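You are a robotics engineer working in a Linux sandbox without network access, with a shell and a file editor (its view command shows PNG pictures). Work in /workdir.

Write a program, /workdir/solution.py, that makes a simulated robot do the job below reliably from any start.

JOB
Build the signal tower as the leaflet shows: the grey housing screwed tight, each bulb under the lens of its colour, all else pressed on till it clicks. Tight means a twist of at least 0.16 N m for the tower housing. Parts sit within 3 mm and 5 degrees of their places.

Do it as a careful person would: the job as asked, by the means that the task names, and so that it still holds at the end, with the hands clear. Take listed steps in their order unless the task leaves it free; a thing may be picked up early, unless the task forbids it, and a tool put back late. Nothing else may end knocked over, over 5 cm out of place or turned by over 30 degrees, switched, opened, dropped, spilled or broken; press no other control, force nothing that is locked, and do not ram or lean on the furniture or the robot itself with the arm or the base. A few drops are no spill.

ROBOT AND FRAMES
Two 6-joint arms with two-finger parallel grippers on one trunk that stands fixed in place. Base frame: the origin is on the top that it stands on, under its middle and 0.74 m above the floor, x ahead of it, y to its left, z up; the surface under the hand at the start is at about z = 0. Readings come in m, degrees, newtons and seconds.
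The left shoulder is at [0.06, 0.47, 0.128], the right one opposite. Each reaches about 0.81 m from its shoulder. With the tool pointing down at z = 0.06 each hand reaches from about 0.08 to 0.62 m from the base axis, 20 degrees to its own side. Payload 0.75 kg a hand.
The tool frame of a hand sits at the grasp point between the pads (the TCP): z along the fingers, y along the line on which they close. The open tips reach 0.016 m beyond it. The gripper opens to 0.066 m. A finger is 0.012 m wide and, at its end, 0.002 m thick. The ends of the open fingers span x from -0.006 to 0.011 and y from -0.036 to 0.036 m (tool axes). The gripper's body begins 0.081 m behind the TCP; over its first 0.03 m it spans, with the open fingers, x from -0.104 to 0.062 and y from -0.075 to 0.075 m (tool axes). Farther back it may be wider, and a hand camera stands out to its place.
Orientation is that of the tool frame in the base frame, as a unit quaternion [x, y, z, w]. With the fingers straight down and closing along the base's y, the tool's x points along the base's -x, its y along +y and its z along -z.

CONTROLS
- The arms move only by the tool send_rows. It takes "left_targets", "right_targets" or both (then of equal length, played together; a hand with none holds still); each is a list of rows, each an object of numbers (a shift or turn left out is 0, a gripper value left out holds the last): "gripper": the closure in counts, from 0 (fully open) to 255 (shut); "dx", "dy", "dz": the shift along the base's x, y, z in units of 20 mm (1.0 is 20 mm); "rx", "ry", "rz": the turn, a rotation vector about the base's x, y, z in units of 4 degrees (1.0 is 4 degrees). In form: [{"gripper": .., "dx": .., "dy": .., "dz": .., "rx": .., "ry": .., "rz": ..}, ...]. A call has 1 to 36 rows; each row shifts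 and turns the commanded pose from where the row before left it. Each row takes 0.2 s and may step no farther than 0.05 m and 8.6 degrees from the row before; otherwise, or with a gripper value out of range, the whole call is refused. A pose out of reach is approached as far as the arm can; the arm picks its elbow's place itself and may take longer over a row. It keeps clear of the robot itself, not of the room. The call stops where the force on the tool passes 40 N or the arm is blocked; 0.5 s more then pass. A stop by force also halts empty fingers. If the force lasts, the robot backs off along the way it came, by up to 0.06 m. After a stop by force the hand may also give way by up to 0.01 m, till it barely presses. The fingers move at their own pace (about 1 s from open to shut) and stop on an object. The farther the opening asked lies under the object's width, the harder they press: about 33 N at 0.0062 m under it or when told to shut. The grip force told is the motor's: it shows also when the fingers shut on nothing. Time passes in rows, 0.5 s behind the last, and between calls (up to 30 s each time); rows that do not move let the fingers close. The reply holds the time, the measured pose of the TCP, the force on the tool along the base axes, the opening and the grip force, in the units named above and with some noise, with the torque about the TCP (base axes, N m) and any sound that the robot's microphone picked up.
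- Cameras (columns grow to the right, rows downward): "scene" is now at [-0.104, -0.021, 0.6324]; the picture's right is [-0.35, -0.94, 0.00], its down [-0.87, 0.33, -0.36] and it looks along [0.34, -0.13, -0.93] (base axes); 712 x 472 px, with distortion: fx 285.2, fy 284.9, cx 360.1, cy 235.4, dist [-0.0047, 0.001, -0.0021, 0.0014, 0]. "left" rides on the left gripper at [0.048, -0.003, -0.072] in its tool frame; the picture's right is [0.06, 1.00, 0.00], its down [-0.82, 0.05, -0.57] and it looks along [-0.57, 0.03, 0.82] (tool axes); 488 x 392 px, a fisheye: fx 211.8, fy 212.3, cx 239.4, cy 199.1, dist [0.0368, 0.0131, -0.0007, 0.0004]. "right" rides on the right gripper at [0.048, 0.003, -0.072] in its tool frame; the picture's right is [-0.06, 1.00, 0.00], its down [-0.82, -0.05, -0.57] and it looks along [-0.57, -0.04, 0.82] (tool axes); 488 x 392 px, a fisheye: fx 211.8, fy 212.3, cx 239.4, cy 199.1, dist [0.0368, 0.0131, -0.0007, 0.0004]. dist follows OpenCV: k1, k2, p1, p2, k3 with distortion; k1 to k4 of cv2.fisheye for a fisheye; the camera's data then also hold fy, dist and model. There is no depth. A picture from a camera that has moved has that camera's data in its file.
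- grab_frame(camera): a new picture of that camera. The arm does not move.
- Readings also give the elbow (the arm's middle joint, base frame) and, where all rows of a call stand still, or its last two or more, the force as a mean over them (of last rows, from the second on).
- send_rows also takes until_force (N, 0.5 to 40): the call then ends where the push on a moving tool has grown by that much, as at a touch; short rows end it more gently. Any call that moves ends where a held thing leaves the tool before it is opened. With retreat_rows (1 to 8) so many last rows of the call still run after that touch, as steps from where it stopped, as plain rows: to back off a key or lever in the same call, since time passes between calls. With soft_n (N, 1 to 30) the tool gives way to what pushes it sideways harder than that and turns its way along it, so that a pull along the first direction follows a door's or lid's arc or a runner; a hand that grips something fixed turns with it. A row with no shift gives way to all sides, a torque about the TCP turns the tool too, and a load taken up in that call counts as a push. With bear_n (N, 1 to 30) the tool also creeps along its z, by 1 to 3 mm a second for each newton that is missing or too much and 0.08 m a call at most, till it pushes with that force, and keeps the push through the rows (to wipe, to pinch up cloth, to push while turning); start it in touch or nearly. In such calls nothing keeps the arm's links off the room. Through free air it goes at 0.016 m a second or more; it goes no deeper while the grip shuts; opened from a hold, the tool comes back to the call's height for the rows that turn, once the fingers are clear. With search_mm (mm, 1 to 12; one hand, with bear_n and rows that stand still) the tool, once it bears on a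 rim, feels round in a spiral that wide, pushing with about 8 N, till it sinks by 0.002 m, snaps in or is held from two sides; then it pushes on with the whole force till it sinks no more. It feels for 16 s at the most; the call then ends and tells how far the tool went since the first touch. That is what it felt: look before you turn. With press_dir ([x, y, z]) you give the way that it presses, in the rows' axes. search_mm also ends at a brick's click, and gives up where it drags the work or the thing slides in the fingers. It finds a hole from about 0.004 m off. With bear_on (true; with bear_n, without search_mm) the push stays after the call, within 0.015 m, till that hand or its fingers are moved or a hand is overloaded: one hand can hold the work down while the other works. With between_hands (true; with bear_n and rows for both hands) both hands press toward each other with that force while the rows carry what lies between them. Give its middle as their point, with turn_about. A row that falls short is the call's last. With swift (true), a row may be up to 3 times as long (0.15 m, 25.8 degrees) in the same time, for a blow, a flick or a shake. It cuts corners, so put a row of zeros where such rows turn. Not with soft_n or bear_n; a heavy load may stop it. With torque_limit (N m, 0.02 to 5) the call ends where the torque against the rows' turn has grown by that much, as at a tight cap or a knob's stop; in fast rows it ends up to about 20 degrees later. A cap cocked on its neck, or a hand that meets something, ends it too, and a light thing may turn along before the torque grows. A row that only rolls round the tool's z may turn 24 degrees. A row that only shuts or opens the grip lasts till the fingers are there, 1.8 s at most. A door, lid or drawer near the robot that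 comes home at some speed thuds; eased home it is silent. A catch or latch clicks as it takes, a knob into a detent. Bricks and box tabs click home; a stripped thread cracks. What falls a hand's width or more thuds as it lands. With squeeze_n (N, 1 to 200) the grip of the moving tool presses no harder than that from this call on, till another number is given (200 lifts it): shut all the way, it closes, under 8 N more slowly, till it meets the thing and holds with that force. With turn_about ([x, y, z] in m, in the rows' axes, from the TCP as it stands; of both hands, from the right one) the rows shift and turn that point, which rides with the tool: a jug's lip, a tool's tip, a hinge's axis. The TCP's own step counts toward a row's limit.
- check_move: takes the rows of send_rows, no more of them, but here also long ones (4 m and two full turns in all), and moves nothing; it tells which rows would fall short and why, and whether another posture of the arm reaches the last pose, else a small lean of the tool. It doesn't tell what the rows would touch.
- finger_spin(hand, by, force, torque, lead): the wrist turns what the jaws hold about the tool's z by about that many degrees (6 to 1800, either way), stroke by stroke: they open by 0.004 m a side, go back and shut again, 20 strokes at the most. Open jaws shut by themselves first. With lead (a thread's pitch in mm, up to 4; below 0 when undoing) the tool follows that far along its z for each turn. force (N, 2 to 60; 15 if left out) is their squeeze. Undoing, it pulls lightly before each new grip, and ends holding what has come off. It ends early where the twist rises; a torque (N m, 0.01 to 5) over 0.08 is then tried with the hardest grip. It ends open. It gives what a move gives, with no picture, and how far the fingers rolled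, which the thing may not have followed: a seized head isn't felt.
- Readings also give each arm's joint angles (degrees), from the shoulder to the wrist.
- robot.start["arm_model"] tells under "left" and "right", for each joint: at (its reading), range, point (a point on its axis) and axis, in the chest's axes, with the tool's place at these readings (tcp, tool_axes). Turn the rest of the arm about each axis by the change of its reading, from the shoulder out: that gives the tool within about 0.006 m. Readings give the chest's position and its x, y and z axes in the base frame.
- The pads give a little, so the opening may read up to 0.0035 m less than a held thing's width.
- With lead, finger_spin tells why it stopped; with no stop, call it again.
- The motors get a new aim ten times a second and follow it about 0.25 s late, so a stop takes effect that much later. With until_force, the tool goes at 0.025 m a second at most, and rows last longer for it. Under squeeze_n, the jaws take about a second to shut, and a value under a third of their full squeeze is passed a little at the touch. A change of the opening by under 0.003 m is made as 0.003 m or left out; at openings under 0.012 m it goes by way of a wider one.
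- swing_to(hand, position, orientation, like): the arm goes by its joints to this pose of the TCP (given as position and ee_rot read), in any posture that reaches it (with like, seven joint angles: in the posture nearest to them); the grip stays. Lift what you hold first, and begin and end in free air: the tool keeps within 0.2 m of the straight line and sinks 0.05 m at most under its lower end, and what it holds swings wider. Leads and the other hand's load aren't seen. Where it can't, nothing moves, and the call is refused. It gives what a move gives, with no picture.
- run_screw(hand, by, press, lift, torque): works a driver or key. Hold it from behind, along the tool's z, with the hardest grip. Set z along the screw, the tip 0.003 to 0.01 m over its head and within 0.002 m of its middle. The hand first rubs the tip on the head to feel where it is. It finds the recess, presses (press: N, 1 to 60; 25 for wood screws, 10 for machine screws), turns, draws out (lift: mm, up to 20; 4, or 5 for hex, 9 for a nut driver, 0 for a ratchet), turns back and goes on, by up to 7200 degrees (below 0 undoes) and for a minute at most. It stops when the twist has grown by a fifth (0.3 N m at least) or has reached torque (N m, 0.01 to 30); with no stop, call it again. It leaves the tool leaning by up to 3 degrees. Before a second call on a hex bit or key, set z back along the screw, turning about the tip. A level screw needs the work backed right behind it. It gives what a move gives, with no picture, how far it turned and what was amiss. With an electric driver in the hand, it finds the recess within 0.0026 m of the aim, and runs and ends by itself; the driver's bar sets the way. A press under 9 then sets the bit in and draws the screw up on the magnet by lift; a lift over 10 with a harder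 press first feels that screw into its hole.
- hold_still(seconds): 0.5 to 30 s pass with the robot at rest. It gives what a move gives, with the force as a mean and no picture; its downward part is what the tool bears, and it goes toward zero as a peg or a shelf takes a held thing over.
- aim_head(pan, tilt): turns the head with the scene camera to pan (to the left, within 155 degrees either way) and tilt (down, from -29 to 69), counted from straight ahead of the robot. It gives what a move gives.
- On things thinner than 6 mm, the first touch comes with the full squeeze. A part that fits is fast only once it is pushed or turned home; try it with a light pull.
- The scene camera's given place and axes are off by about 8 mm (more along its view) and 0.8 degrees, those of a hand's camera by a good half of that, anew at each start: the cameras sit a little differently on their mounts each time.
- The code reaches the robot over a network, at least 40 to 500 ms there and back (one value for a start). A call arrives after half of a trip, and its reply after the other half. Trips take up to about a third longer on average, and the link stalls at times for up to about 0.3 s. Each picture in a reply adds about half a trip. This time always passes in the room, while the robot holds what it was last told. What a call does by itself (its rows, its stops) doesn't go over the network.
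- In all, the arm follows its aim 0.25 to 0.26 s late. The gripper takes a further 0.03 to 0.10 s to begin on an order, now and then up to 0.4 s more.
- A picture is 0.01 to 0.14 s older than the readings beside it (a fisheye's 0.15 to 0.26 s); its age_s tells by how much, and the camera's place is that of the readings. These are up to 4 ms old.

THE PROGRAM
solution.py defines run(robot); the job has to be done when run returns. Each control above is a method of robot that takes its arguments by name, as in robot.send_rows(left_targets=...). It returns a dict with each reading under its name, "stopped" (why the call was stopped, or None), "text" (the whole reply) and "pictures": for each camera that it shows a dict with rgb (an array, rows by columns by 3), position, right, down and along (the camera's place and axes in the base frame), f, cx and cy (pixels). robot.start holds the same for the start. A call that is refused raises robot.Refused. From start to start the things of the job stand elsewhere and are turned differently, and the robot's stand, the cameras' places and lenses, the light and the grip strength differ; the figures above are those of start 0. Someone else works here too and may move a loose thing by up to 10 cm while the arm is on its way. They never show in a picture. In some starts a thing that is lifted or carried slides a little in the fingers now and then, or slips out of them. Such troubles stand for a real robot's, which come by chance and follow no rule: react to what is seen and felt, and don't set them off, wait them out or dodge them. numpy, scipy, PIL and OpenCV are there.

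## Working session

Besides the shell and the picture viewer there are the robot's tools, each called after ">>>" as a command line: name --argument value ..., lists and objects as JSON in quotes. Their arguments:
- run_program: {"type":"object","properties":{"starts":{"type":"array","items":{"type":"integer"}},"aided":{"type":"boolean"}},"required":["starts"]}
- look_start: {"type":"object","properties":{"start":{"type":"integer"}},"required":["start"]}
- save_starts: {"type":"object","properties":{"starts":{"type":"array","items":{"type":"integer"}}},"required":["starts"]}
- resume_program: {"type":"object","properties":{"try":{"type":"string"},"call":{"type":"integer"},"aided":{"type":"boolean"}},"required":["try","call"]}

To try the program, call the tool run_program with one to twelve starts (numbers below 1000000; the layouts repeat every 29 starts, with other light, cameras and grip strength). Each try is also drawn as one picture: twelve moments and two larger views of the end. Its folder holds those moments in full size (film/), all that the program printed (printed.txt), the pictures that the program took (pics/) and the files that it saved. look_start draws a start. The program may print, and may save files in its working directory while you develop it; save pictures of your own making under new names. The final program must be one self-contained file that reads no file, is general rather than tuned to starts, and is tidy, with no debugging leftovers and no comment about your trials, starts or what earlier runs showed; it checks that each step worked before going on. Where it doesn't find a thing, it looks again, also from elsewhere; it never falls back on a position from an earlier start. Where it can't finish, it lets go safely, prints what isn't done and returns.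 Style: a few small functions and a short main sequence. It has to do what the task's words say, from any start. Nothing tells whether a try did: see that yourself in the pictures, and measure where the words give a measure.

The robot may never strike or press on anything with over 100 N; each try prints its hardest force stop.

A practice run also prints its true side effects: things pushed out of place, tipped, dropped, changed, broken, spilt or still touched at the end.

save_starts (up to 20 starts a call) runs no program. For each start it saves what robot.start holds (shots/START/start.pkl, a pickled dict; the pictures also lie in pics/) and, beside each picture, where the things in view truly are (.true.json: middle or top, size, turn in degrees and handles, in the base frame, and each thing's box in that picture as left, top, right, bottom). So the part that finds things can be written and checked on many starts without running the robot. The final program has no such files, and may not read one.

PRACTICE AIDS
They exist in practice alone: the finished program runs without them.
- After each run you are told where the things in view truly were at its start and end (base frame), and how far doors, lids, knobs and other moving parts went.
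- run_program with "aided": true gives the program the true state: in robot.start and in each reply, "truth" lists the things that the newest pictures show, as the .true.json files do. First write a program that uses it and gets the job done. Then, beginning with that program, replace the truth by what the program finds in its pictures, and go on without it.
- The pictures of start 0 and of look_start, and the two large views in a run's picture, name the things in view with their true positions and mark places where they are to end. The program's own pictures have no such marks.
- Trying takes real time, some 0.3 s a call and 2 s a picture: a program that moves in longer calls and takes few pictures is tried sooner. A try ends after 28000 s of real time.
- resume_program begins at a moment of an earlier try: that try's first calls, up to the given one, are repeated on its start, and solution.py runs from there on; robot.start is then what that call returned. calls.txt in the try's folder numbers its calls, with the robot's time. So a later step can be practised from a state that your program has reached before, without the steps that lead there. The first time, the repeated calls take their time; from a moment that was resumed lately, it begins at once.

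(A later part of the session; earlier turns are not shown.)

```bash
cd /workdir; cat dev/v_balls.py; cat dev/q.py; cat src/f_plan.py
```

```text
import sys; A=sys.argv; sys.argv=['x']; sys.path.insert(0,'/workdir/dev')
from show import *
ims=[]
for spec in A[1:]:
    run,k,hand=spec.split(':'); b,v,cam,d=get(run,int(k)); w=b.world; w.observe(cam,v)
    C,R=arm_balls(hand,angles_for(hand,w.tool(hand)),b.arms[hand].opening); C=C[0]; T=w.tool(hand)
    c=v.project(T@[-.03,0,-.11]); r=.15*v.focal[0]/np.linalg.norm(T@[-.03,0,-.11]-v.pose.p); sc=230/r
    M=np.array([[sc,0,230-c[0]*sc],[0,sc,230-c[1]*sc]]); im=cv2.warpAffine((255*(d['picture']['rgb'][:,:,::-1]/255)**.55).astype('uint8'),M,(460,460),flags=cv2.INTER_CUBIC)
    for p,rr in zip(C,R):
        s=unit(p-v.pose.p); a=unit(np.cross(s,[.3,.5,.1])); bb=np.cross(s,a); t=np.linspace(0,6.3,30)[:,None]
        cv2.polylines(im,[np.int32(v.project(p+rr*(a*np.cos(t)+bb*np.sin(t)))@M[:,:2].T+M[:,2])],True,(255,0,255),1)
    cv2.putText(im,f"{k} eye in tool {np.round(T.inv@v.pose.p*100)}",(2,12),0,.45,(0,255,255)); ims.append(im)
mont(ims,3)
import sys; A=sys.argv; sys.argv=['x']; sys.path.insert(0,'/workdir/dev')
from show import *
import re
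out=[]
for f in sorted(glob.glob('runs/06[56]*/out.txt')):
    run=f.split('/')[1]
    for k in re.findall(r'#(\d+) LOOK scene',open(f).read()):
        d=pickle.load(open(f'runs/{run}/look_{int(k):03d}.pkl','rb'))
        for h in SHOULDERS:
            T=chain(h,d['world']['angles'][h])[0]; e=T.inv@np.array(d['picture']['position'])-[-.06,0,-.12]
            if abs(T.p[1])<.25: out.append((abs(unit(e)[1]),np.linalg.norm(e),f'{run}:{k}:{h}'))
print(*[o[2] for o in sorted(out,key=lambda o:-o[0]+.5*o[1])[:5]])


# ---------------------------------------------------------------- planning

FINGER_TIP = np.array([[8, 0, 16.2], [-1.5, 0, 15.5]]) * MM
GRIP_HEIGHTS = {"housing": 0.028, "lens": 0.025, "buzzer": 0.015, "cover": 0.0095, "bulb": 0.019}
SLANTS = np.array([0, 15, -15, 30, -30, 45, -45, 52, -52, 58, -58, 70, -70, 90, -90, 110, -110,
                   128, -128, 180])
AZIMUTHS = turns(np.arange(0, 360, 15)[:, None] * DEG * UP)
HOVER, RUN_IN = 0.075, 0.025

Option = namedtuple("Option", "cost tool opening")
Plan = namedtuple("Plan", "cost hand slant take opening leave stage")


def is_end_on(held):
    """Whether a part in the tool frame has its two ends toward the pads."""
    return abs(held.axis[1]) > 0.7


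def width_of(name, end_on):
    return height_of(name) if end_on else 2 * radius_of(name)


def opening_for(name, end_on=False):
    return width_of(name, end_on) + 0.014 if is_bulb(name) or end_on else OPEN


def grip_pose(name, slant):
    """A part in the tool frame, its axis slanted from the fingers by so many degrees."""
    R = turn([0, np.pi - slant * DEG, 0])
    middle = GRIP * [0.2, 1, 1] if name == "housing" and slant == 0 else GRIP
    return Pose(middle - R[:, 2] * GRIP_HEIGHTS[kind_of(name)], R)


def off_table(tool, opening):
    """Raises a tool pose till the fingertips clear the table."""
    lowest = (tool @ FINGER_TIP)[:, 2].min() - abs(tool.R[2, 1]) * opening / 2
    return tool.moved(UP * max(0, 0.0015 - lowest))


def part_post(name, pose):
    middle = middle_of(name, pose)
    if is_lying(pose):
        top = middle[2] + middle_height(name, -pose.axis)
        return [*middle[:2], np.hypot(radius_of(name), height_of(name) / 2), 0, top]
    return [*middle[:2], 0.03 if name == "base" else radius_of(name), 0, middle[2] + height_of(name) / 2]


def lift_over_seat(name):
    """How far over its seat a part is clear of the tower, and of a bulb on it."""
    return 0.052 if kind_of(name) == "lens" else 0.03


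def look_shift(name, R, slant):
    """From the seat to where the camera sees the tower past the part in the hand."""
    back = -unit(R[..., 0] * [1, 1, 0]) * np.clip(0.055 + 0.0009 * np.asarray(slant), 0.01, 0.055)[..., None]
    return back + UP * lift_over_seat(name)


def table_stations(name, R, slant):
    """The shifts from its last pose at which the hand stops on its way to a part on the table."""
    return [0, UP * HOVER]


def tower_stations(name, R, slant):
    """The same for bringing a part to its seat."""
    aside = look_shift(name, R, slant)
    return [0, UP * lift_over_seat(name), aside, aside + UP * RUN_IN]


def side_stations(name, R, slant):
    """The same for taking hold of a part in the tower, along the fingers."""
    return [-back * R[..., 2] for back in (0, HOVER / 2, HOVER)]


def clearance(hand, angles, posts, opening, load=()):
    centres, radii = arm_balls(hand, angles, opening, load)
    low, high = centres.min((0, 1)) - 0.1, centres.max((0, 1)) + 0.1
    near = (posts[:, :2] + posts[:, 2:3] > low[:2]).all(1) & (posts[:, :2] - posts[:, 2:3] < high[:2]).all(1)
    over_table = (centres[..., 2] - radii)[:, radii > 0.012].min(1)
    return np.minimum(gap_to(posts[near], centres, radii), over_table + 0.01)


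def awkwardness(hand, tools, shifts, posts, opening):
    """A cost for each tool pose with its shifted stations; infinite where one is out of bounds."""
    angles = np.array([angles_for(hand, Pose(tools.p + shift, tools.R)) for shift in shifts])
    room = joint_room(angles).min(0)
    usable = (room > 0) & (np.ptp(angles, axis=0).max(-1) < 70 * DEG)
    gap = np.zeros(len(room))
    if usable.any():
        gaps = clearance(hand, angles[:, usable].reshape(-1, 6), posts, opening)
        gap[usable] = gaps.reshape(len(shifts), -1).min(0)
    cost = 3 * np.maximum(1 - gap / 0.03, 0) ** 2 + 4 * np.maximum(1 - gap / 0.006, 0) ** 2
    cost += np.clip(1 - room / (15 * DEG), 0, 1) ** 2 + 0.1 * abs(angles[0][:, [3, 5]]).sum(-1)
    return np.where(usable & (gap > -0.002), cost, np.inf), angles[0]


def options(hand, name, pose, posts, stations=table_stations, near=None, opening=None):
    """For each slant, the best tool pose in which this hand holds the part at pose."""
    opening = opening or opening_for(name)
    grips = [grip_pose(name, slant).inv for slant in SLANTS]
    R = np.concatenate([pose.R @ AZIMUTHS @ grip.R for grip in grips])
    p = np.concatenate([pose.p + pose.R @ AZIMUTHS @ grip.p for grip in grips])
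    fit = (R[:, 2, 2] < -0.5) & (abs(R[:, 2, 1]) < 0.3)
    tools, slants = Pose(p[fit], R[fit]), np.repeat(SLANTS, len(AZIMUTHS))[fit]
    if not fit.any():
        return {}
    cost, angles = awkwardness(hand, tools, stations(name, tools.R, slants), posts, opening)
    cost += 0.6 * (1 - tools.R[:, 2, 2] ** 2) + 20 * tools.R[:, 2, 1] ** 2
    if stations is not table_stations:
        cost += np.maximum(1 - angles[:, 2] / (70 * DEG), 0) * 2
    if near is not None:
        cost += 0.1 * abs(angles - near).max(-1)
    order = [k for k in np.argsort(-cost) if np.isfinite(cost[k])]
    return {slants[k]: Option(cost[k], Pose(tools.p[k], tools.R[k]), opening) for k in order}


def end_options(hand, name, pose, posts):
    """A part that lies close along something can still be held by the rims of its ends, either way round."""
    found, opening = {}, opening_for(name, True)
    for side in (-1, 1) if abs(pose.axis[2]) < 0.2 else ():
        R = pose.R @ AZIMUTHS @ turn([side * np.pi / 2, 0, 0])
        tools = Pose(middle_of(name, pose) - R @ (GRIP + UP * (radius_of(name) - 0.008)), R)
        cost = awkwardness(hand, tools, table_stations(name, R, 0), posts, opening)[0] + 2 * (1.5 + R[:, 2, 2])
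        k = cost.argmin()
        if np.isfinite(cost[k]):
            found["ends", side] = Option(cost[k], Pose(tools.p[k], R[k]), opening)
    return found


def grasps(hand, name, pose, posts, near, failed):
    """The options for picking a part up; in a tight spot the jaws open less and grip it higher."""
    found = options(hand, name, pose, posts, near=near) | end_options(hand, name, pose, posts)
    higher = pose.moved(pose.axis * height_of(name) / 9)
    for slant, tight in options(hand, name, higher, posts, near=near, opening=opening_for(name) - 0.007).items():
        if slant not in found or tight.cost + 1.2 < found[slant].cost:
            found[slant] = tight._replace(cost=tight.cost + 1.2)
    return {slant: option._replace(cost=option.cost + failed.get((hand, slant), 0))
            for slant, option in found.items()}


def screw_sector(hand, tool, posts):
    """The widest range of the last joint in which the hand turns freely at this pose."""
    angles = np.tile(angles_for(hand, tool), (67, 1))
    angles[:, 5] = np.linspace(-165, 165, 67) * DEG
    free = (clearance(hand, angles, posts, OPEN) > 0.006) & (joint_room(angles) > 0)
    edges = np.flatnonzero(np.diff(np.r_[0, free, 0])).reshape(-1, 2)
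    first, last = max(edges, key=np.ptp, default=(0, 1))
    return angles[first], angles[last - 1]


def screw_options(hand, seat, posts):
    """The housing is held straight, and set on within the longest stroke, best near its middle."""
    first, last = screw_sector(hand, seat @ grip_pose("housing", 0).inv, posts)
    tools, stroke = chain(hand, np.linspace(first, last, 15)[2:-2])[0], last[5] - first[5]
    cost = awkwardness(hand, tools, tower_stations("housing", tools.R, 0), posts, OPEN)[0]
    k = np.argmin(cost + 0.3 * np.linspace(-1, 1, len(cost)) ** 2)
    if stroke < 40 * DEG or not np.isfinite(cost[k]):
        return {}
    short_strokes, stretched = max(0, np.pi / stroke - 1), max(0, 1 - first[2] / (55 * DEG))
    return {0: Option(min(cost[k], 1) + 2 * short_strokes + 12 * stretched, Pose(tools.p[k], tools.R[k]), OPEN)}


def best_pair(takes, leaves, stage=None):
    """The cheapest hand and slant that serve at both ends; each is a dict of options by hand."""
    plans = [Plan(take.cost + leave.cost, hand, slant, take.tool, take.opening, leave.tool, stage)
             for hand in takes for slant, take in takes[hand].items() if (leave := leaves[hand].get(slant))]
    return min(plans, key=lambda plan: plan.cost, default=Plan(np.inf, *[None] * 6))


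def free_spots(posts):
    """Spots well apart from each other and from all things, where a part may be put down."""
    spots = grid(np.arange(0.14, 0.43, 0.02), np.arange(-0.34, 0.35, 0.02), [0.01])
    gaps = gap_to(posts, spots[:, None], 0)
    merit = np.minimum(gaps, 0.11) - 0.1 * abs(spots[:, 1])
    chosen = []
    for k in np.argsort(-merit):
        if gaps[k] > 0.042 and all(apart(spots[k], spot) > 0.05 for spot in chosen):
            chosen.append(spots[k])
    return chosen


def stages_at(name, pose, spot):
    """How a part may be put down on its way; one that has fallen over may have to lie once more."""
    sides = [lying(name, spot, heading) for heading in np.arange(0, 360, 30) * DEG]
    return [standing(spot)] * (not is_bulb(name)) + sides * bool(is_bulb(name) or pose.axis[2] < 0.7)


def straight_to_seat(name, pose, takes, seats):
    """A part that has fallen over is stood up first; only then is it plain which end is its top."""
    return best_pair(takes if is_bulb(name) or pose.axis[2] > 0.7 else {}, seats)


def cost_onward(name, stage, takes, seats):
    """The cost from a stage to the seat, or a guess at it where yet another stage is needed."""
    from_top = [take.cost for hand in takes for slant, take in takes[hand].items() if abs(slant) < 60]
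    guess = 16 - 6 * stage.axis[2] + min(from_top, default=np.inf)
    return min(straight_to_seat(name, stage, takes, seats).cost, guess)


def plan_move(name, pose, seat, posts, off_tower, angles, failed):
    """How to bring a part to its seat: at once, or by way of a better pose on the table."""
    takes = {hand: grasps(hand, name, pose, posts[hand], angles[hand], failed) for hand in posts}
    seats = {hand: screw_options(hand, seat, off_tower[hand]) if name == "housing"
             else options(hand, name, seat, off_tower[hand], tower_stations) for hand in posts}
    best = straight_to_seat(name, pose, takes, seats)
    for count, spot in enumerate(free_spots(posts["left"])):
        for stage in stages_at(name, pose, spot):
            if best.cost < 3.2 + 0.01 * count ** 2:
                return best
            there = {hand: options(hand, name, stage, posts[hand]) for hand in posts}
            leaves = {hand: there[hand] | end_options(hand, name, stage, posts[hand]) for hand in posts}
            first = best_pair(takes, leaves, stage)
            cost = first.cost + cost_onward(name, stage, there, seats) + 1.5
            best = min(best, first._replace(cost=cost), key=lambda plan: plan.cost)
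    return best


def between(corners, step):
    legs = [np.linspace(a, b, int(abs(b - a).max() / step) + 2) for a, b in zip(corners, corners[1:])]
    return np.vstack(legs)


def route(hand, start, goal, posts, opening, load):
    """Corners of a clear way through the joints' space, or None."""
    def clear(corners):
        path = between(corners, 4 * DEG)
        from_ends = abs(path[:, None] - [start, goal]).max(-1)
        needed = np.minimum(0.026, (at_ends - 0.004 + 0.03 * from_ends).min(-1))
        return (clearance(hand, path, posts, opening, load) > needed).all()

    at_ends = clearance(hand, np.array([start, goal]), posts, opening, load)
    if clear([start, goal]):
        return [start, goal]
    random, ways = np.random.default_rng(0), []
    for size in np.linspace(0.3, 1.8, 500):
        shares = np.sort(random.uniform(-0.2, 1.2, (2, 1)), axis=0).clip(0, 1)
        detour = (random.normal(size=(2, 6)) * [8, 6, 12, 10, 12, 10] - [0, 16, 0, 0, 0, 0]) * DEG * size
        vias = np.clip(start + shares * (goal - start) + detour, *JOINT_LIMITS)
        if clear([vias[0], vias[0]]) and clear([vias[1], vias[1]]) and clear([start, *vias, goal]):
            ways.append([start, *vias, goal])
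            if len(ways) == 3:
                break
    return min(ways, key=lambda way: len(between(way, DEG)), default=None)


def viewpoints(hand, target, posts, count):
    """Tool poses, unlike each other, from which the hand's camera sees target."""
    R = np.concatenate([AZIMUTHS @ turn([0, np.pi + lean * DEG, 0]) for lean in (-35, -15, 5, 25)])
    tools = Pose(target - R @ [0.02, 0, 0.16], R)
    cost, angles = awkwardness(hand, tools, [0, UP * -0.03], posts, OPEN)
    chosen = []
    while len(chosen) < count and cost.min() < 5:
        best = cost.argmin()
        chosen.append(Pose(tools.p[best], R[best]))
        cost += 2 * np.exp(-np.linalg.norm(angles - angles[best], axis=1) ** 2)
    return chosen
```

```bash
cd /workdir; cat src/a_base.py src/g_arm.py
```

```text
"""Builds the signal tower: housing, three bulbs under their lenses, buzzer, cover.

The head camera finds the parts. Each hand camera calibrates its own arm against the fingers and
the things on the table, and then guides every grasp and every fit. Lengths are in metres and
angles in radians, except in the tables of shapes, which are in millimetres.
"""
import itertools
import re
from collections import Counter, namedtuple
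from contextlib import suppress
from functools import cache, cached_property

import cv2
import numpy as np
from scipy.spatial.transform import Rotation

MM = 0.001
DEG = np.pi / 180
UP = np.array([0.0, 0.0, 1.0])


class Trouble(Exception):
    """A step did not work."""


class Moved(Trouble):
    """A part is not where it was last seen."""


# ---------------------------------------------------------------- geometry

def unit(v):
    return v / (np.linalg.norm(v, axis=-1, keepdims=True) + 1e-12)


def turn(vector):
    return cv2.Rodrigues(np.array(vector, float))[0]


def turn_vector(matrix):
    return Rotation.from_matrix(matrix).as_rotvec()


def bearing(v):
    return np.arctan2(v[1], v[0])


def apart(a, b):
    """Distance over the table."""
    return np.hypot(a[0] - b[0], a[1] - b[1])


def grid(*axes):
    return np.stack(np.meshgrid(*axes), -1).reshape(-1, len(axes))


class Pose:
    """A place p and the axes R; pose @ x carries a pose or points into the outer frame."""

    def __init__(self, p=(0, 0, 0), R=np.eye(3)):
        self.p, self.R = np.array(p, float), np.array(R, float)

    def __matmul__(self, other):
        if isinstance(other, Pose):
            return Pose(self @ other.p, self.R @ other.R)
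        return np.asarray(other) @ self.R.T + self.p

    @property
    def inv(self):
        return Pose(-self.p @ self.R, self.R.T)

    @property
    def axis(self):
        return self.R[:, 2]

    def moved(self, shift, rotation=(0, 0, 0)):
        return Pose(self.p + shift, turn(rotation) @ self.R)

    def step_to(self, other):
        return np.r_[other.p - self.p, turn_vector(other.R @ self.R.T)]

    def toward(self, other, share):
        step = self.step_to(other) * share
        return self.moved(step[:3], step[3:])


# ---------------------------------------------------------------- the parts

# Colours are relative to that of the table top; some are much lighter where they face the lamps.
COLOURS = {
    "table": (1.0, 1.0, 1.0), "red": (1.15, 0.25, 0.25), "green": (0.2, 0.7, 0.3),
    "yellow": (1.3, 0.95, 0.2), "grey": (0.52, 0.48, 0.53), "black": (0.37, 0.33, 0.35),
    "brass": (0.9, 0.6, 0.25), "white": (1.45, 1.3, 1.35), "ivory": (1.16, 1.02, 1.04),
    "steel": (1.1, 1.03, 1.08), "wood": (1.45, 1.08, 0.75),
}
LIGHTER = {"grey": 1.5, "ivory": 1.27}

# A cylinder about the part's axis or about (x, y); a ball where low equals high; the mouth of a
# hollow where it is deep.
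Solid = namedtuple("Solid", "colour radius low high x y light deep", defaults=(0, 0, 1, 0))


def module_shape(colour, *underside):
    return [Solid(colour, 25, 0.5, 39.8), Solid("black", 21, 39.8, 44.3), *underside,
            Solid("brass", 8.85, 44.9, 45), Solid("black", 6.1, 45, 45.1)]


def bulb_shape(colour):
    return [Solid("steel", 5, 0.1, 7), Solid("table", 7.95, 7, 7.2), Solid("white", 8, 7.2, 18.8),
            Solid(colour, 7.9, 18.8, 26.5), Solid(colour, 7.9, 26.5, 26.5)]


SHAPES = {
    "base": [Solid("steel", 40, 0, 7), Solid("steel", 11, 7, 22), Solid("steel", 6, 22, 30)]
            + [Solid("black", 4.8, 8, 11, 31 * np.cos(a), 31 * np.sin(a))
               for a in np.arange(3) * 120 * DEG],
    "housing": module_shape("grey", Solid("grey", 25, 0.4, 0.5), Solid("black", 6.5, 0.3, 0.4, deep=12)),
    "buzzer": [Solid("black", 24.9, 0.2, 25.7), Solid("black", 21, 25.7, 30.3),
               Solid("black", 21, 0.1, 0.2, light=0.6, deep=4.5)],
    "cover": [Solid("ivory", 25, 1.5, 14.2), Solid("ivory", 23, 14.2, 16.5), Solid("ivory", 23, 16.5, 16.6),
              Solid("ivory", 25, 1.4, 1.5), Solid("ivory", 21, 1.3, 1.4, light=0.9, deep=4.5)],
}
SIGNALS = ("green", "yellow", "red")
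for _colour in SIGNALS:
    SHAPES[_colour + " lens"] = module_shape(_colour, Solid(_colour, 21, 0.4, 0.5, light=0.6, deep=36))
    SHAPES[_colour + " bulb"] = bulb_shape(_colour)


def kind_of(name):
    return name.split()[-1]


def is_bulb(name):
    return kind_of(name) == "bulb"


@cache
def height_of(name):
    return max(s.high + s.radius * (s.low == s.high) for s in SHAPES[name]) * MM


@cache
def radius_of(name):
    return max(s.radius for s in SHAPES[name]) * MM


def middle_of(name, pose):
    return pose.p + pose.axis * height_of(name) / 2


def is_lying(pose):
    return abs(pose.axis[2]) < 0.7


def colour_of(solid, pose):
    """Faces are lit while a part stands, walls while it lies."""
    lit = (solid.high - solid.low < 1) != is_lying(pose)
    return np.multiply(COLOURS[solid.colour], solid.light * LIGHTER.get(solid.colour, 1) ** lit)


def middle_height(name, axis):
    """How high the middle of a part is when it rests on the table with its axis this way."""
    rims = np.array([(solid.radius, z) for solid in SHAPES[name] for z in (solid.low, solid.high)]) * MM
    return max(rims[:, 0] * np.hypot(*axis[:2]) - (rims[:, 1] - height_of(name) / 2) * axis[2])


def standing(place):
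    return Pose([place[0], place[1], 0])


def turned_over(name, pose):
    return pose @ Pose(UP * height_of(name), np.diag([1, -1, -1]))


def lying(name, place, heading, tilt=np.pi / 2):
    """The part on its side, with its middle over place and its top end toward heading."""
    R = turn(UP * heading) @ turn([0, tilt, 0])
    return Pose([place[0], place[1], middle_height(name, R[:, 2])] - R[:, 2] * height_of(name) / 2, R)


# ---------------------------------------------------------------- moving an arm

ROW_KEYS = ("dx", "dy", "dz", "rx", "ry", "rz")
ROW_UNITS = np.array([0.02] * 3 + [4 * DEG] * 3)
STIFFNESS = np.array([140, 265, 310, 55, 80, 15])
SCATTER = np.array([0.08, 0.16, 0.27, 0.24, 0.18, 0.3]) * DEG
SHOULDER = np.eye(6)[1]

# How unsure are each joint's sag and friction, and the command that a stop leaves behind.
LAG_SPREAD = np.repeat([0.25 * DEG, 0.2 * DEG, 0], 6)
STOP_SPREAD = np.r_[np.zeros(12), [0.004] * 3, [1.2 * DEG] * 3]


def rows_for(step, most=8.4 * DEG):
    count = int(max(np.linalg.norm(step[:3]) / 0.048, np.linalg.norm(step[3:]) / most)) + 1
    return [dict(zip(ROW_KEYS, (step / count / ROW_UNITS).tolist())) for _ in range(count)]


def paced(hand, path, stride):
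    """Joint angles along a fine path, a row apart, closer together at both ends."""
    tools = chain(hand, path)[0]
    turned = Rotation.from_matrix(tools.R[1:] @ np.swapaxes(tools.R[:-1], 1, 2)).magnitude()
    rows = np.maximum(np.linalg.norm(np.diff(tools.p, axis=0), axis=1) / stride, turned / (7.8 * DEG))
    rows = np.r_[0, np.cumsum(rows + 1e-9)]
    marks = [rows[-1]]
    if rows[-1] > 1.2:
        marks = [*np.linspace(0.5, rows[-1] - 0.6, int(rows[-1] - 1.1) + 2), rows[-1] - 0.15, rows[-1]]
    elif rows[-1] > 0.15:
        marks = [0.75 * rows[-1], rows[-1]]
    return np.array([np.interp(marks, rows, joint) for joint in path.T]).T


class Listener:
    """Stands in for the robot, and keeps count of the catches that are heard to shut and to open."""

    def __init__(self, robot):
        self.robot, self.start, self.Refused = robot, robot.start, robot.Refused
        self.catches = [0]

    def __getattr__(self, control):
        def call(**arguments):
            reply = getattr(self.robot, control)(**arguments)
            for sound in re.findall("snap|pop", "".join(re.findall("heard.*", reply["text"]))):
                self.catches.append(self.catches[-1] + (1 if sound == "snap" else -1))
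            return reply
        return call

    def listen(self):
        """Starts afresh from the present count."""
        del self.catches[:-1]

    @property
    def snapped(self):
        return any(np.diff(self.catches) > 0)

    @property
    def gained(self):
        """Whether at some time more catches were shut than at first."""
        return max(self.catches) > self.catches[0]


class Arm:
    """Drives one arm to true poses, making up for the map's joint errors, its sag and friction."""

    def __init__(self, robot, world, hand):
        self.robot, self.world, self.hand, self.reply = robot, world, hand, robot.start
        self.trim, self.doubt = np.zeros((2, 6)), np.diag(LAG_SPREAD ** 2)
        self.resync()

    def reading(self, name):
        return np.array(self.reply[f"{self.hand}_{name}"])

    @property
    def tool(self):
        return self.world.tool(self.hand)

    @property
    def angles(self):
        return angles_for(self.hand, self.tool)

    @property
    def aims(self):
        return angles_for(self.hand, self.command) + self.angles - self.world.angles[self.hand]

    @property
    def opening(self):
        return float(self.reading("gripper_width"))

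    def holds(self, name):
        return abs(self.opening - width_of(name, is_end_on(self.world.local(name)))) < 0.005

    def resync(self):
        angles = self.world.angles[self.hand]
        self.command = chain(self.hand, angles + joint_lag(self.hand, angles)[0])[0]
        self.doubt += np.diag(STOP_SPREAD ** 2)
        self.bearing, self.strained = 0, False

    def send(self, rows, **options):
        """Plays rows; gives why they were stopped, if they were."""
        for first in range(0, len(rows), 36):
            self.reply = self.robot.send_rows(**{self.hand + "_targets": rows[first:first + 36]}, **options)
            self.world.angles[self.hand] = angles_for(self.hand, tool_reading(self.reply, self.hand))
            self.strained |= np.linalg.norm(self.reading("wrist_force")) > 34
            if self.reply["stopped"] or "out of reach" in self.reply["text"]:
                self.resync()
                return self.reply["stopped"] or f"the {self.hand} arm does not reach so far"
        return None

    def rows_to(self, aims):
        """Rows that carry the command through the given joint aims."""
        rows = []
        for aim in aims:
            pose = chain(self.hand, self.world.reading_for(self.hand, chain(self.hand, aim)[0]))[0]
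            rows += rows_for(self.command.step_to(pose))
            self.command = pose
        return rows

    def aim(self, angles, way=0):
        """The aim that brings the joints to these angles, each moving that way (-1 to 1)."""
        sag, friction = joint_lag(self.hand, angles) + self.trim
        return angles + sag + way * friction

    def learn_lag(self, travel, way, short):
        """A Kalman filter puts what a move fell short down to sag, friction and a lost command."""
        kept = np.exp(-0.02 - np.linalg.norm(travel))
        fading = np.where(LAG_SPREAD > 0, kept, 1)
        self.doubt = np.outer(fading, fading) * self.doubt + np.diag((1 - fading ** 2) * LAG_SPREAD ** 2)
        moved = abs(way) == 1
        slopes = np.c_[np.eye(6), np.diag(way), np.linalg.inv(jacobian(self.hand, self.angles, self.tool.p))][moved]
        noise = np.eye(moved.sum()) * ((0.05 + 0.2 * (1 - kept)) * DEG) ** 2
        gain = self.doubt @ slopes.T @ np.linalg.inv(slopes @ self.doubt @ slopes.T + noise)
        change = (gain @ short[moved]).reshape(3, 6)
        self.doubt -= gain @ slopes @ self.doubt
        self.trim = np.clip(self.trim + change[:2], -0.8 * DEG, 0.8 * DEG)
        self.command = self.command.moved(*-change[2].reshape(2, 3))

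    def line_to(self, tool):
        poses = [self.tool.toward(tool, share) for share in np.linspace(0, 1, 12)]
        return angles_for(self.hand, Pose([pose.p for pose in poses], [pose.R for pose in poses]))

    def aims_along(self, paths, stride):
        steps = np.vstack([self.angles, *(paced(self.hand, path, stride) for path in paths)])
        ways = np.clip(np.diff(steps, axis=0) / (0.01 * DEG), -1, 1)
        return [self.aim(angles, way) for angles, way in zip(steps[1:], ways)], ways[-1]

    def follow(self, paths, opening=None, stride=0.034):
        """Moves along paths in free air and leaves the joints at ease."""
        start, goal = self.angles, paths[-1][-1]
        aims, way = self.aims_along(paths, stride)
        rows = self.rows_to([*aims, aims[-1], self.aim(goal)])
        if opening is not None:
            rows[0]["gripper"] = 255 * (1 - opening / OPEN)
        stopped, self.bearing = self.send(rows), 0
        short = goal - self.angles
        if stopped or abs(short).max() > 6 * DEG:
            raise Trouble(stopped or f"the {self.hand} arm fell short")
        if abs(self.reading("wrist_force")[2]) < 7:
            self.learn_lag(goal - start, way, short)

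    def move(self, tool, opening=None):
        self.follow([self.line_to(tool)], opening, 0.02)

    def settle(self, tool, within):
        for _ in range(4):
            miss = self.tool.step_to(tool)
            if np.linalg.norm(miss[:3]) < within and np.linalg.norm(miss[3:]) < 1.2 * DEG:
                return
            self.move(tool)

    def rise(self, height, opening=None):
        """Lifts the hand straight up, or by the shoulder alone where the arm is too short for that."""
        above = self.tool.moved(UP * height)
        if angles_for(self.hand, above)[2] < JOINT_LIMITS[0, 2]:
            above = self.swung_up(self.tool, height)
        self.move(above, opening)

    def grip(self, opening, squeeze=200):
        self.send([{"gripper": 255 * (1 - opening / OPEN)}], squeeze_n=squeeze)

    def roll(self, angle, first_rows=(), **options):
        """Turns the hand about its own axis."""
        step = np.r_[0, 0, 0, self.command.axis * angle]
        self.command = self.command.moved(0, step[3:])
        return self.send([*first_rows, *rows_for(step, 23 * DEG)], **options)

    def roll_limit(self, end):
        """How near to a roll of the last joint the hand gets before it meets the robot itself."""
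        step = (end - self.angles[5]) / 30
        rows = rows_for(np.r_[0, 0, 0, self.command.axis * step], np.pi) * 30
        short = re.search(r"short: row (\d+)", self.robot.check_move(**{self.hand + "_targets": rows})["text"])
        return end - step * (30 - int(short[1])) - np.sign(step) * 8 * DEG if short else end

    def levers(self, angles):
        """How far each joint lowers the grip."""
        return -jacobian(self.hand, angles, chain(self.hand, angles)[0] @ GRIP)[2]

    def swung_up(self, tool, height):
        """The pose from which the shoulder alone lowers the hand to tool."""
        angles = angles_for(self.hand, tool)
        return chain(self.hand, angles - SHOULDER * height / self.levers(angles)[1])[0]

    def nudge(self, point, target):
        """Turns a joint or two so that the shoulder will lower point onto target, if that helps.

        Every joint that turns ends a little off, so the fewer turn the better."""
        moves = jacobian(self.hand, self.angles, point)[:3]
        lowered = np.eye(3) - np.outer(moves[:, 1], UP) / moves[2, 1]
        miss, moves = lowered @ (target - point), lowered @ moves
        best = miss @ miss, np.zeros(6)
        for joints in itertools.combinations_with_replacement((0, 2, 3, 4), 2):
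            used = moves * np.isin(range(6), joints)
            change = np.linalg.solve(used.T @ used + 0.03 ** 2 * np.eye(6), used.T @ miss)
            left = miss @ (miss - used @ change) + 0.5 * np.sum((used * SCATTER) ** 2)
            best = min(best, (left, change), key=lambda trial: trial[0])
        way, goal = np.sign(best[1]), self.angles + best[1]
        if way.any():
            pulse, ease = (np.where(way, self.aim(goal, push), self.aims) for push in (way, 0))
            self.send(self.rows_to([pulse, pulse, ease]))
            self.learn_lag(best[1], way, goal - self.angles)
        return way.any()

    def press(self, force, depth=0.0):
        """The shoulder lowers the hand by depth and bears down; the other joints only brace."""
        levers = self.levers(self.angles)
        goal = self.aims + (force - self.bearing) * levers / STIFFNESS
        goal[1] = (self.aim(self.angles, np.sign(force + depth)) + force * levers / STIFFNESS)[1] + depth / levers[1]
        self.bearing = force
        return self.send(self.rows_to(np.linspace(self.aims, goal, 5 if depth else 3)[1:]))

    def feel_down(self, depth, force):
        self.command = self.command.moved(UP * -depth)
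        self.send(rows_for(np.r_[UP * -depth, 0, 0, 0]), until_force=force)

    def ease_off(self):
        """Near its limit of force the robot may give way unasked; a touch finds the command again."""
        if self.strained:
            self.feel_down(0.01, 1)
        self.press(5)
```

```bash
cd /workdir; cat src/h_bench.py src/i_job.py
```

```text
# ---------------------------------------------------------------- the robot at its bench

# The height of each part's foot in the finished tower, in the order of the leaflet.
SEATS = {"housing": 0.022, "green bulb": 0.06, "green lens": 0.062, "yellow bulb": 0.1,
         "yellow lens": 0.102, "red bulb": 0.14, "red lens": 0.142, "buzzer": 0.182, "cover": 0.208}
SEARCH_ORDER = ["green lens", "yellow lens", "red lens", "housing", "buzzer", "cover", "base",
                "green bulb", "yellow bulb", "red bulb"]
SEARCH_SPOTS = [(0.08, 0.17), (0.3, 0.1), (0.3, 0.3), (0.35, 0.5)]
PARK = np.array([0, -25, 110, 0, 95, 0]) * DEG


class Bench:
    """The two arms, the cameras, and what they have found out about the table."""

    def __init__(self, robot):
        self.robot, self.world = Listener(robot), Map(robot.start)
        self.arms = {hand: Arm(self.robot, self.world, hand) for hand in SHOULDERS}
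        self.tower, self.block, self.pan, self.first_views = ["base"], [], None, {}
        self.lost_at, self.taken_from = {name: [] for name in SHAPES}, {}
        self.view = self.world.view("scene", robot.start["pictures"]["scene"])
        self.leaflet = find_leaflet(self.view)

    def other(self, arm):
        return next(other for other in self.arms.values() if other is not arm)

    def nearest_arm(self, name):
        return min(self.arms.values(), key=lambda arm: apart(SHOULDERS[arm.hand], self.world.pose(name).p))

    def held_by(self, arm):
        return [name for name, holder in self.world.holder.items() if holder == arm.hand]

    def posts(self, arm, *but):
        """All that this arm has to keep clear of, with the other arm parked."""
        posts = robot_posts() + self.block + (leaflet_posts(self.leaflet) if self.leaflet else [])
        posts += [part_post(name, pose) for name, pose in self.world.parts(*but, *self.held_by(arm))]
        posts += [[*poses[-1].p[:2], 0.13, 0, 0.05] for name, poses in self.lost_at.items()
                  if poses and name not in self.world.holder]
        centres, radii = arm_balls(self.other(arm).hand, PARK)
        return np.array(posts + [[x, y, r, z - r, z + r] for (x, y, z), r in zip(centres[0], radii)])

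    def go(self, arm, goal, opening=None):
        load = [[*middle_of(name, self.world.local(name)), 1.1 * radius_of(name) + 0.005]
                for name in self.held_by(arm)]
        corners = route(arm.hand, arm.angles, goal, self.posts(arm), max(arm.opening, opening or 0), load)
        if corners is None:
            raise Trouble(f"there is no clear way for the {arm.hand} arm")
        arm.follow([np.linspace(a, b, 40) for a, b in zip(corners, corners[1:])], opening)

    def park(self, *arms):
        for arm in arms:
            if abs(arm.angles - PARK).max() > 8 * DEG:
                self.go(arm, PARK)

    def travel(self, arm, tool, opening=None):
        self.park(self.other(arm))
        self.go(arm, angles_for(arm.hand, tool), opening)

    def look(self, arm=None):
        """Takes a picture with a hand's or the head's camera; gives how well each part matches."""
        camera = arm.hand if arm else "scene"
        picture = self.robot.grab_frame(camera=camera)["pictures"][camera]
        self.view = self.world.view(camera, picture, arm.opening if arm else OPEN)
        for name in self.held_by(arm) if arm else []:
            self.world.follow_slip(self.view, name)
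        return self.world.observe(camera, self.view, bool(arm) and arm.opening > OPEN - 0.0005)

    def look_from_head(self, pan=0):
        if pan != self.pan:
            self.robot.aim_head(pan=pan, tilt=65)
        self.pan, seen = pan, self.look()
        if self.first_views.setdefault(pan, self.view) is not self.view:
            self.view.compare_with(self.first_views[pan])
        return seen

    def looks_from_hand(self, arm, target, count):
        """Looks at a place from several sides, one after the other."""
        for tool in viewpoints(arm.hand, target, self.posts(arm), count):
            self.travel(arm, tool, OPEN)
            yield self.look(arm)

    def lose(self, name):
        self.lost_at[name].append(self.world.pose(name))
        self.world.forget(name)

    def pick_out(self, names, around=None):
        """Hunts for parts in the newest picture and puts them on the map; gives those not found."""
        found = []
        for name in names:
            score, pose = hunt(self.view, name, self.world.parts(name), self.leaflet, self.lost_at[name], around)
            if score > 0.6:
                self.world.put(name, pose, flat_spread(0.03, 0.3 * (name == "base" or is_lying(pose))))
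                found.append(name)
        if found:
            self.world.observe(self.view.camera, self.view, just_found=found)
        return [name for name in names if name not in found]

    def place_block(self):
        posts, whole = find_block(self.view)
        if whole or not self.block:
            self.block = posts

    def find_with_head(self, names):
        self.park(*self.arms.values())
        for pan in (0, 50, -50):
            if names or pan not in self.first_views:
                self.look_from_head(pan)
                names = self.pick_out(names)
            if pan == 0 and not self.block:
                self.leaflet = find_leaflet(self.view) or self.leaflet
                self.place_block()
        return names

    def find_with_hands(self, names):
        for arm in self.arms.values():
            for x, y in SEARCH_SPOTS:
                spot = np.array([x, np.copysign(y, SHOULDERS[arm.hand][1]), 0.05])
                for _ in self.looks_from_hand(arm, spot, 1) if names else ():
                    names = self.pick_out(names)
        if names:
            raise Trouble(f"the {names[0]} is nowhere to be seen")

    def survey(self):
        """Finds all parts and calibrates both arms on them."""
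        for hand in self.arms:
            self.world.find_mount(hand, self.robot.start["pictures"][hand])
        missing = self.find_with_head(SEARCH_ORDER)
        self.find_with_hands([name for name in missing if name == "base"])
        missing = [name for name in missing if name != "base"]
        for arm in self.arms.values():
            places = np.array([pose.p for _, pose in self.world.parts()])
            own = places[np.argsort(apart(places.T, SHOULDERS[arm.hand]))[:5]]
            for target in (own.mean(0), self.world.pose("base").p):
                for _ in self.looks_from_hand(arm, target, 2):
                    missing = self.pick_out(missing)
        self.find_with_hands(missing)
        middles = np.array([middle_of(*part) for part in self.world.parts()])
        for view in self.first_views.values():
            view.blot(view.image, middles, np.array([radius_of(name) for name in self.world.holder]), (9, 9, 9))

    def notice_moves(self):
        """Loose parts that the head's camera should show but doesn't have been moved."""
        seen = self.look_from_head()
        for name, pose in self.world.parts(*self.tower, *seen):
            if not self.lost_at[name] and outline(self.view, name, pose, self.world.parts(name))[1] > 0.7:
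                self.pick_out([name], around=pose.p)
        self.place_block()

    def seat(self, name):
        return Pose([*self.world.pose("base").p[:2], SEATS[name]])

    def open_catches(self):
        """Every part of the tower but the base and the housing has a catch."""
        return len(self.tower[2:]) - self.robot.catches[-1]

    def plan(self, name, failed):
        arms = self.arms.items()
        plan = plan_move(name, self.world.pose(name), self.seat(name),
                         {hand: self.posts(arm, name) for hand, arm in arms},
                         {hand: self.posts(arm, name, *self.tower) for hand, arm in arms},
                         {hand: arm.angles for hand, arm in arms}, failed)
        if plan.hand is None:
            self.lose(name)
            raise Trouble(f"no hand can get at the {name}")
        return plan


# ---------------------------------------------------------------- handling the parts

GRASP_SPREAD = [0.7 * MM, 0.3 * MM, 0.7 * MM, 0.7 * DEG, 0.8 * DEG, 0.7 * DEG]
# How far over its seat a part meets the rim of what it goes into.
RIMS = {"housing": 0.008, "bulb": 0.0065, "lens": 0.0045, "buzzer": 0.0045, "cover": 0.004}
OFFSETS = np.array([[0, 0, 0], [0, 0, 0], [1.3, 0, 0], [-0.7, 1.1, 0], [-0.7, -1.1, 0]]) * MM
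PRESSES, FIRM_PRESSES = (8, 14, 20, 26, 32, 38), (8, 14, 20, 26, 44)
THREAD, PITCH = 0.007, 0.00175
SNUG, TIGHT = 0.25, 0.45


def check_way_round(bench, name, matches):
    """A part that was lost may rest otherwise than it seemed to from afar.

    If it lies as expected, but perhaps end for end, that is left till it stands."""
    guess = bench.world.pose(name)
    likeness, pose = how_it_rests(bench.view, name, guess)
    agreement = abs(pose.axis @ guess.axis) if matches and is_lying(pose) else pose.axis @ guess.axis
    if agreement < 0.8 and likeness * search(bench.view, name, pose, 2)[0] > 0.26:
        bench.world.put(name, pose, flat_spread(0.003, 0.1 * is_lying(pose)))
        raise Moved(f"the {name} lies another way round")


def spot(bench, arm, name, spread):
    """Looks at a loose part, which has to be about where it was, and the same way up.

    From close by, in the hand's shadow, faint edges will do."""
    world, from_above = bench.world, spread > 0.002
    world.loosen(name, flat_spread(spread, 30 * spread * is_lying(world.pose(name))))
    matches = name in bench.look(arm)
    if from_above and bench.lost_at[name] and not is_bulb(name):
        check_way_round(bench, name, matches)
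    if not matches and (from_above or search(bench.view, name, world.pose(name), 3)[0] < 0.2):
        bench.lose(name)
        raise Moved(f"the {name} is not where it was")


def between_pads(name, held):
    """Closing jaws centre a part and square it to their faces."""
    axis = unit(held.axis * ([0, 1, 0] if is_end_on(held) else [1, 0, 1]))
    middle = middle_of(name, held) * [1, 0, 1]
    return Pose(middle - axis * height_of(name) / 2, turn(np.cross(held.axis, axis)) @ held.R)


def check_hold(bench, arm, name):
    """Sees how the part sits in the fingers now."""
    if not arm.holds(name) or name not in bench.look(arm):
        raise Trouble(f"the {name} is not in the fingers as it should be")


def fetch(bench, name, plan):
    arm, world = bench.arms[plan.hand], bench.world
    grasp = world.pose(name).inv @ plan.take
    bench.travel(arm, plan.take.moved(UP * HOVER), plan.opening)
    for height, spread, within in ((0.028, 0.005, 0.003), (0, 0.001, 0.001)):
        spot(bench, arm, name, spread)
        take = off_table(world.pose(name) @ grasp, arm.opening)
        if apart(arm.tool.p, take.p) > 0.015:
            raise Moved(f"the {name} is not where it was")
        arm.settle(take.moved(UP * height), within)
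    spot(bench, arm, name, 0.0003)
    held = between_pads(name, arm.tool.inv @ world.pose(name))
    arm.grip(0)
    bench.taken_from[name] = world.pose(name), take
    world.put(name, held, np.zeros(6), arm.hand)
    world.loosen(name, GRASP_SPREAD, GRIP)
    arm.rise(HOVER)
    check_hold(bench, arm, name)


def tool_for(bench, name, place, like):
    """The tool pose, turned about like another, that puts the held part at place."""
    held = bench.world.local(name)
    axis = like.R @ held.axis
    R = turn(unit(np.cross(axis, place.axis)) * np.arccos(min(1, axis @ place.axis))) @ like.R
    return Pose(place.p - R @ held.p, R)


def set_down(bench, arm, name, place, like):
    """Puts the held part on the table."""
    opening = opening_for(name, is_end_on(bench.world.local(name)))
    bench.travel(arm, like.moved(UP * HOVER))
    for height, within in ((0.012, 0.003), (0.001, 0.0015)):
        bench.look(arm)
        arm.settle(off_table(tool_for(bench, name, place, like), opening).moved(UP * height), within)
    arm.grip(opening)
    bench.world.put(name, place, flat_spread(0.003, 0.1 * is_lying(place)))
    arm.rise(HOVER)
    spot(bench, arm, name, 0.003)


def line_up(bench, name, plan, from_afar=True, offset=0.0):
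    """Lowers the held part into its seat, through the middle of the rim and ending upright."""
    def over_seat(shift):
        return tool_for(bench, name, bench.seat(name), plan.leave).moved(shift)

    def poise():
        arm.settle(arm.swung_up(over_seat(UP * end + offset), rim - end + 0.007), 0.003)

    arm, rim, end = bench.arms[plan.hand], RIMS[kind_of(name)], (THREAD - 0.0025) * (name == "housing")
    if from_afar:
        aside = look_shift(name, plan.leave.R, plan.slant)
        bench.travel(arm, over_seat(aside + UP * RUN_IN))
        arm.move(over_seat(aside))
        check_hold(bench, arm, name)
        arm.move(over_seat(UP * lift_over_seat(name)))
    poise()
    check_hold(bench, arm, name)
    poise()
    for _ in range(7):
        if not arm.nudge(bench.world.pose(name).p, bench.seat(name).p + UP * rim + offset):
            break
    bench.robot.listen()
    arm.press(0, bench.world.pose(name).p[2] - SEATS[name] - end)


def snaps_in(bench, arm, name, attempt):
    """Presses the held part harder and harder, and eases off; gives whether it has snapped in.

    After a pop, a snap may be that of the sprung catch, so the pressing goes on."""
    def on_rim():
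        return bench.world.pose(name).p[2] > SEATS[name] + RIMS[kind_of(name)] - 0.0005

    for force in FIRM_PRESSES if attempt % 2 else PRESSES:
        if bench.robot.gained or on_rim() and force > PRESSES[1 + attempt // 2] or arm.press(force):
            break
    arm.ease_off()
    return bench.robot.gained or bench.robot.snapped and not on_rim()


def press_home(bench, name, plan):
    """Presses the held part on and lets go; one that stays on the rim is tried a little aside."""
    arm = bench.arms[plan.hand]
    for attempt, offset in enumerate(OFFSETS):
        line_up(bench, name, plan, attempt == 0, offset)
        if snaps_in(bench, arm, name, attempt):
            arm.grip(opening_for(name))
            return
        arm.rise(0.01)
    raise Trouble(f"the {name} does not snap in")


def twist_of(arm):
    return arm.reading("torque")[2]


def tighten(arm):
    """Turns on in small steps with the full grip; gives whether the housing came tight."""
    arm.grip(0)
    for _ in range(10):
        arm.roll(4 * DEG)
        if twist_of(arm) > TIGHT:
            return True
    return False


def regrip(arm, seated, roll, height):
    """Opens the hand and turns it back to a roll of the last joint, at a height over the seat."""
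    arm.roll(roll - arm.angles[5], [{"gripper": 0}])
    goal = angles_for(arm.hand, seated.moved(UP * height))
    arm.move(chain(arm.hand, np.r_[goal[:5], roll])[0])


def screw_on(bench, name, plan):
    """Runs the housing down its thread, stroke by stroke, and tightens it."""
    arm = bench.arms[plan.hand]
    line_up(bench, name, plan)
    held = bench.world.local(name)
    if np.hypot(*held.p[:2]) > 0.0035 or np.hypot(*held.axis[:2]) > 3 * DEG:
        raise Trouble("the housing has slid out of line with the hand")
    seated = bench.seat(name) @ grip_pose(name, 0).inv
    sector = screw_sector(arm.hand, seated, bench.posts(arm, *bench.tower))
    first, last = (arm.roll_limit(end[5]) for end in sector)
    if last - first < 40 * DEG:
        raise Trouble("there is no room to turn the housing")
    turns_made, tight = 0, False
    while not tight and turns_made < 1.5 * THREAD / PITCH:
        before = arm.angles[5]
        arm.grip(0, 14)
        if not arm.holds(name):
            raise Trouble("the housing has come off the base")
        snug = arm.roll(last - before, torque_limit=SNUG) or twist_of(arm) > SNUG
        turns_made += (arm.angles[5] - before) / (2 * np.pi)
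        height = max(0, THREAD - PITCH * (turns_made + (last - first) / (2 * np.pi)))
        regrip(arm, seated, max(first, arm.angles[5] - 45 * DEG) if snug else first, height)
        tight = snug and tighten(arm)
    if tight and turns_made > 0.5 * THREAD / PITCH:
        arm.grip(OPEN)
        return
    for _ in range(int((turns_made + 0.5) * 2 * np.pi / (last - first)) + 1):
        regrip(arm, seated, last, THREAD / 2)
        arm.grip(0)
        arm.roll(first - last)
    raise Trouble("the housing does not take the thread")


def sits_on_tower(bench, arm, name):
    """Looks whether the part is on top of the tower, from elsewhere too if need be."""
    bench.world.put_on_base(name, SEATS[name])
    for seen in itertools.chain([bench.look(arm)], bench.looks_from_hand(arm, bench.seat(name).p, 3)):
        if seen.get(name, 0) > 0.55:
            return True
    bench.lose(name)
    return False


def leave_on_tower(bench, arm, name):
    """A part counts as fitted if it shows in its place, or if every catch was heard to shut."""
    bench.world.put_on_base(name, SEATS[name])
    bench.tower.append(name)
    arm.rise(0.06)
    if sits_on_tower(bench, arm, name) and bench.world.pose(name).p[2] < SEATS[name] + 0.005:
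        return
    if name == "housing" or bench.open_catches() > 0:
        bench.tower.remove(name)
        raise Trouble(f"the {name} does not sit in its place")
    bench.world.put_on_base(name, SEATS[name])


def back_off(bench, arm):
    """After a mishap: lifts the hand clear, and puts what it still holds back where it came from."""
    over_tower = apart(arm.tool.p, bench.seat("cover").p) < 0.03
    if any(map(arm.holds, bench.held_by(arm))):
        arm.grip(0)
    dropped = [name for name in bench.held_by(arm) if not arm.holds(name)]
    for name in dropped:
        bench.lose(name)
    if arm.tool.p[2] < 0.11 + SEATS.get(bench.tower[-1], 0) * over_tower:
        arm.rise(0.06, OPEN if dropped else None)
    for name in bench.held_by(arm):
        set_down(bench, arm, name, *bench.taken_from[name])
    if dropped and over_tower:
        sits_on_tower(bench, arm, dropped[0])


def prepare(bench, name, failed):
    """Frees the hands, makes sure of where things are, and plans the part's next move."""
    for arm in bench.arms.values():
        if bench.held_by(arm):
            back_off(bench, arm)
    if name not in bench.world.holder:
        bench.find_with_hands(bench.find_with_head([name]))
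    bench.notice_moves()
    return bench.plan(name, failed)


def carry_out(bench, name, plan):
    """Moves a part to the tower, or to a better place on the table."""
    arm = bench.arms[plan.hand]
    fetch(bench, name, plan)
    if plan.stage:
        set_down(bench, arm, name, plan.stage, plan.leave)
    else:
        (screw_on if name == "housing" else press_home)(bench, name, plan)
        leave_on_tower(bench, arm, name)


def recover(bench, trouble):
    print(f"Mishap: {trouble}.")
    for arm in bench.arms.values():
        with suppress(Trouble):
            back_off(bench, arm)


def add_part(bench, name):
    """Gets one part onto the tower, starting over after each mishap."""
    failed = Counter()
    for _ in range(20):
        plan = None
        try:
            plan = prepare(bench, name, failed)
            carry_out(bench, name, plan)
            failed.clear()
        except Trouble as trouble:
            if plan:
                failed[plan.hand, plan.slant] += 0.3 if isinstance(trouble, Moved) else 1
            recover(bench, trouble)
        if name in bench.tower:
            return
    raise Trouble(f"the {name} could not be fitted")


def press_again(bench, name, forces):
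    """Takes hold of a part in the tower, from the side if others are on it, and presses it down."""
    def place():
        return Pose([*bench.world.pose(name).p[:2], SEATS[name]])

    covered = name != bench.tower[-1]
    choices = [(option.cost + 5 * (covered and abs(slant) < 45), option.tool, arm) for arm in bench.arms.values()
               for slant, option in options(arm.hand, name, place(), bench.posts(arm, name), side_stations).items()]
    if not choices:
        raise Trouble(f"no hand can get at the {name}")
    _, tool, arm = min(choices, key=lambda choice: choice[0])
    grasp, (_, near, far) = place().inv @ tool, side_stations(name, tool.R, 0)
    bench.travel(arm, tool.moved(far), opening_for(name))
    for shift, within in ((near, 0.002), (0, 0.001), (0, 0.0006)):
        bench.look(arm)
        arm.settle((place() @ grasp).moved(shift), within)
    bench.robot.listen()
    arm.grip(0)
    for force in forces:
        if bench.robot.gained or arm.press(force):
            break
    arm.ease_off()
    arm.grip(opening_for(name))
    arm.move(arm.tool.moved(far))


def shut_catches(bench):
    """A side load may spring a catch lower down; only a push on its own part shuts it for sure."""
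    names = [name for name in bench.tower[2:] if not is_bulb(name) or name == bench.tower[-1]]
    for forces, name in itertools.product((PRESSES[:4], FIRM_PRESSES), names):
        if bench.open_catches() > 0:
            print(f"A catch is open: pressing the {name} again.")
            try:
                press_again(bench, name, forces)
            except Trouble as trouble:
                recover(bench, trouble)


def check_tower(bench):
    """With the hands clear, the lenses and the cover have to show in their places, all latched."""
    bench.park(*bench.arms.values())
    seen = bench.look_from_head()
    for name in ("green lens", "yellow lens", "red lens", "cover"):
        if name not in seen and not sits_on_tower(bench, bench.nearest_arm(name), name):
            raise Trouble(f"the {name} has left its place")
    if bench.open_catches() > 0:
        raise Trouble("a catch of the tower does not stay shut")


def let_go(bench, arm):
    """Puts a part that is still held back where it came from, or else down right under the hand."""
    with suppress(Trouble):
        if bench.held_by(arm):
            back_off(bench, arm)
    for name in bench.held_by(arm):
        arm.feel_down(arm.tool.p[2], 20)
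        arm.grip(OPEN)
        bench.world.put(name, bench.world.pose(name), np.zeros(6))
        arm.rise(HOVER)


def clear_hands(bench):
    for arm in bench.arms.values():
        with suppress(Trouble, bench.robot.Refused):
            let_go(bench, arm)
            bench.park(arm)


def run(robot):
    bench = Bench(robot)
    try:
        bench.survey()
        for name in SEATS:
            add_part(bench, name)
            shut_catches(bench)
        check_tower(bench)
        print("The signal tower is built.")
    except (Trouble, robot.Refused) as trouble:
        missing = ", ".join(name for name in SEATS if name not in bench.tower)
        print(f"Not finished: {trouble}. Parts still to be fitted: {missing or 'none'}.")
    clear_hands(bench)
```

```bash
cd /workdir; cat dev/show.py; python3 dev/q.py; cp -r src dev/src_066
```

```text
import sys; sys.path.insert(0,'/workdir/dev'); from load import *; from mont import mont
import numpy as np,cv2
src=''.join(open(f).read() for f in sorted(glob.glob('/workdir/src/[a-z]_*.py')))+open('/workdir/dev/tail.py').read()
open('/tmp/_all.py','w').write(src); exec(compile(src,'/tmp/_all.py','exec'))
np.set_printoptions(precision=2)
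class R0: n=0; start=None; Refused=None
def get(run,k):
    path=glob.glob(f'/workdir/runs/{run}*')[0]+f'/look_{k:03d}.pkl'; d=pickle.load(open(path,'rb')); d['more']={}
    tmp=f'/tmp/_d{os.getpid()}.pkl'; pickle.dump(d,open(tmp,'wb')); b,_=restore(R0(),tmp); os.remove(tmp); cam=d['camera']
    op=b.arms[cam].opening if cam!='scene' else OPEN
    v=b.world.view(cam,d['picture'],op) if 'left foot' in b.world.slots else None
    return b,v,cam,d
def pic(run,k,focus=None,size=420,redo=True):
    b,v,cam,d=get(run,k); w=b.world
    if redo: print(k,{n:round(float(s),2) for n,s in w.observe(cam,v).items()})
    E=[w.edges_of(cam,v,n) for n in (focus or w.holder) if n in w.holder]; E=[e for e in E if len(e.points)]
    im=draw(v,E,size=size) if focus and E else draw(v,E,sc=size/392)
    cv2.putText(im,str(k),(3,14),0,0.5,(0,255,255),1); return im
if __name__=='__main__':
    a=sys.argv; focus=a[3].split(',') if len(a)>3 and a[3] else None
    mont([pic(a[1],k,focus,int(a[5]) if len(a)>5 else 420) for k in eval(a[2])],int(a[4]) if len(a)>4 else 3)
066_start2179:396:left 066_start2186:439:left 065_start2176:265:left 066_start2184:433:right 066_start2186:373:left
```

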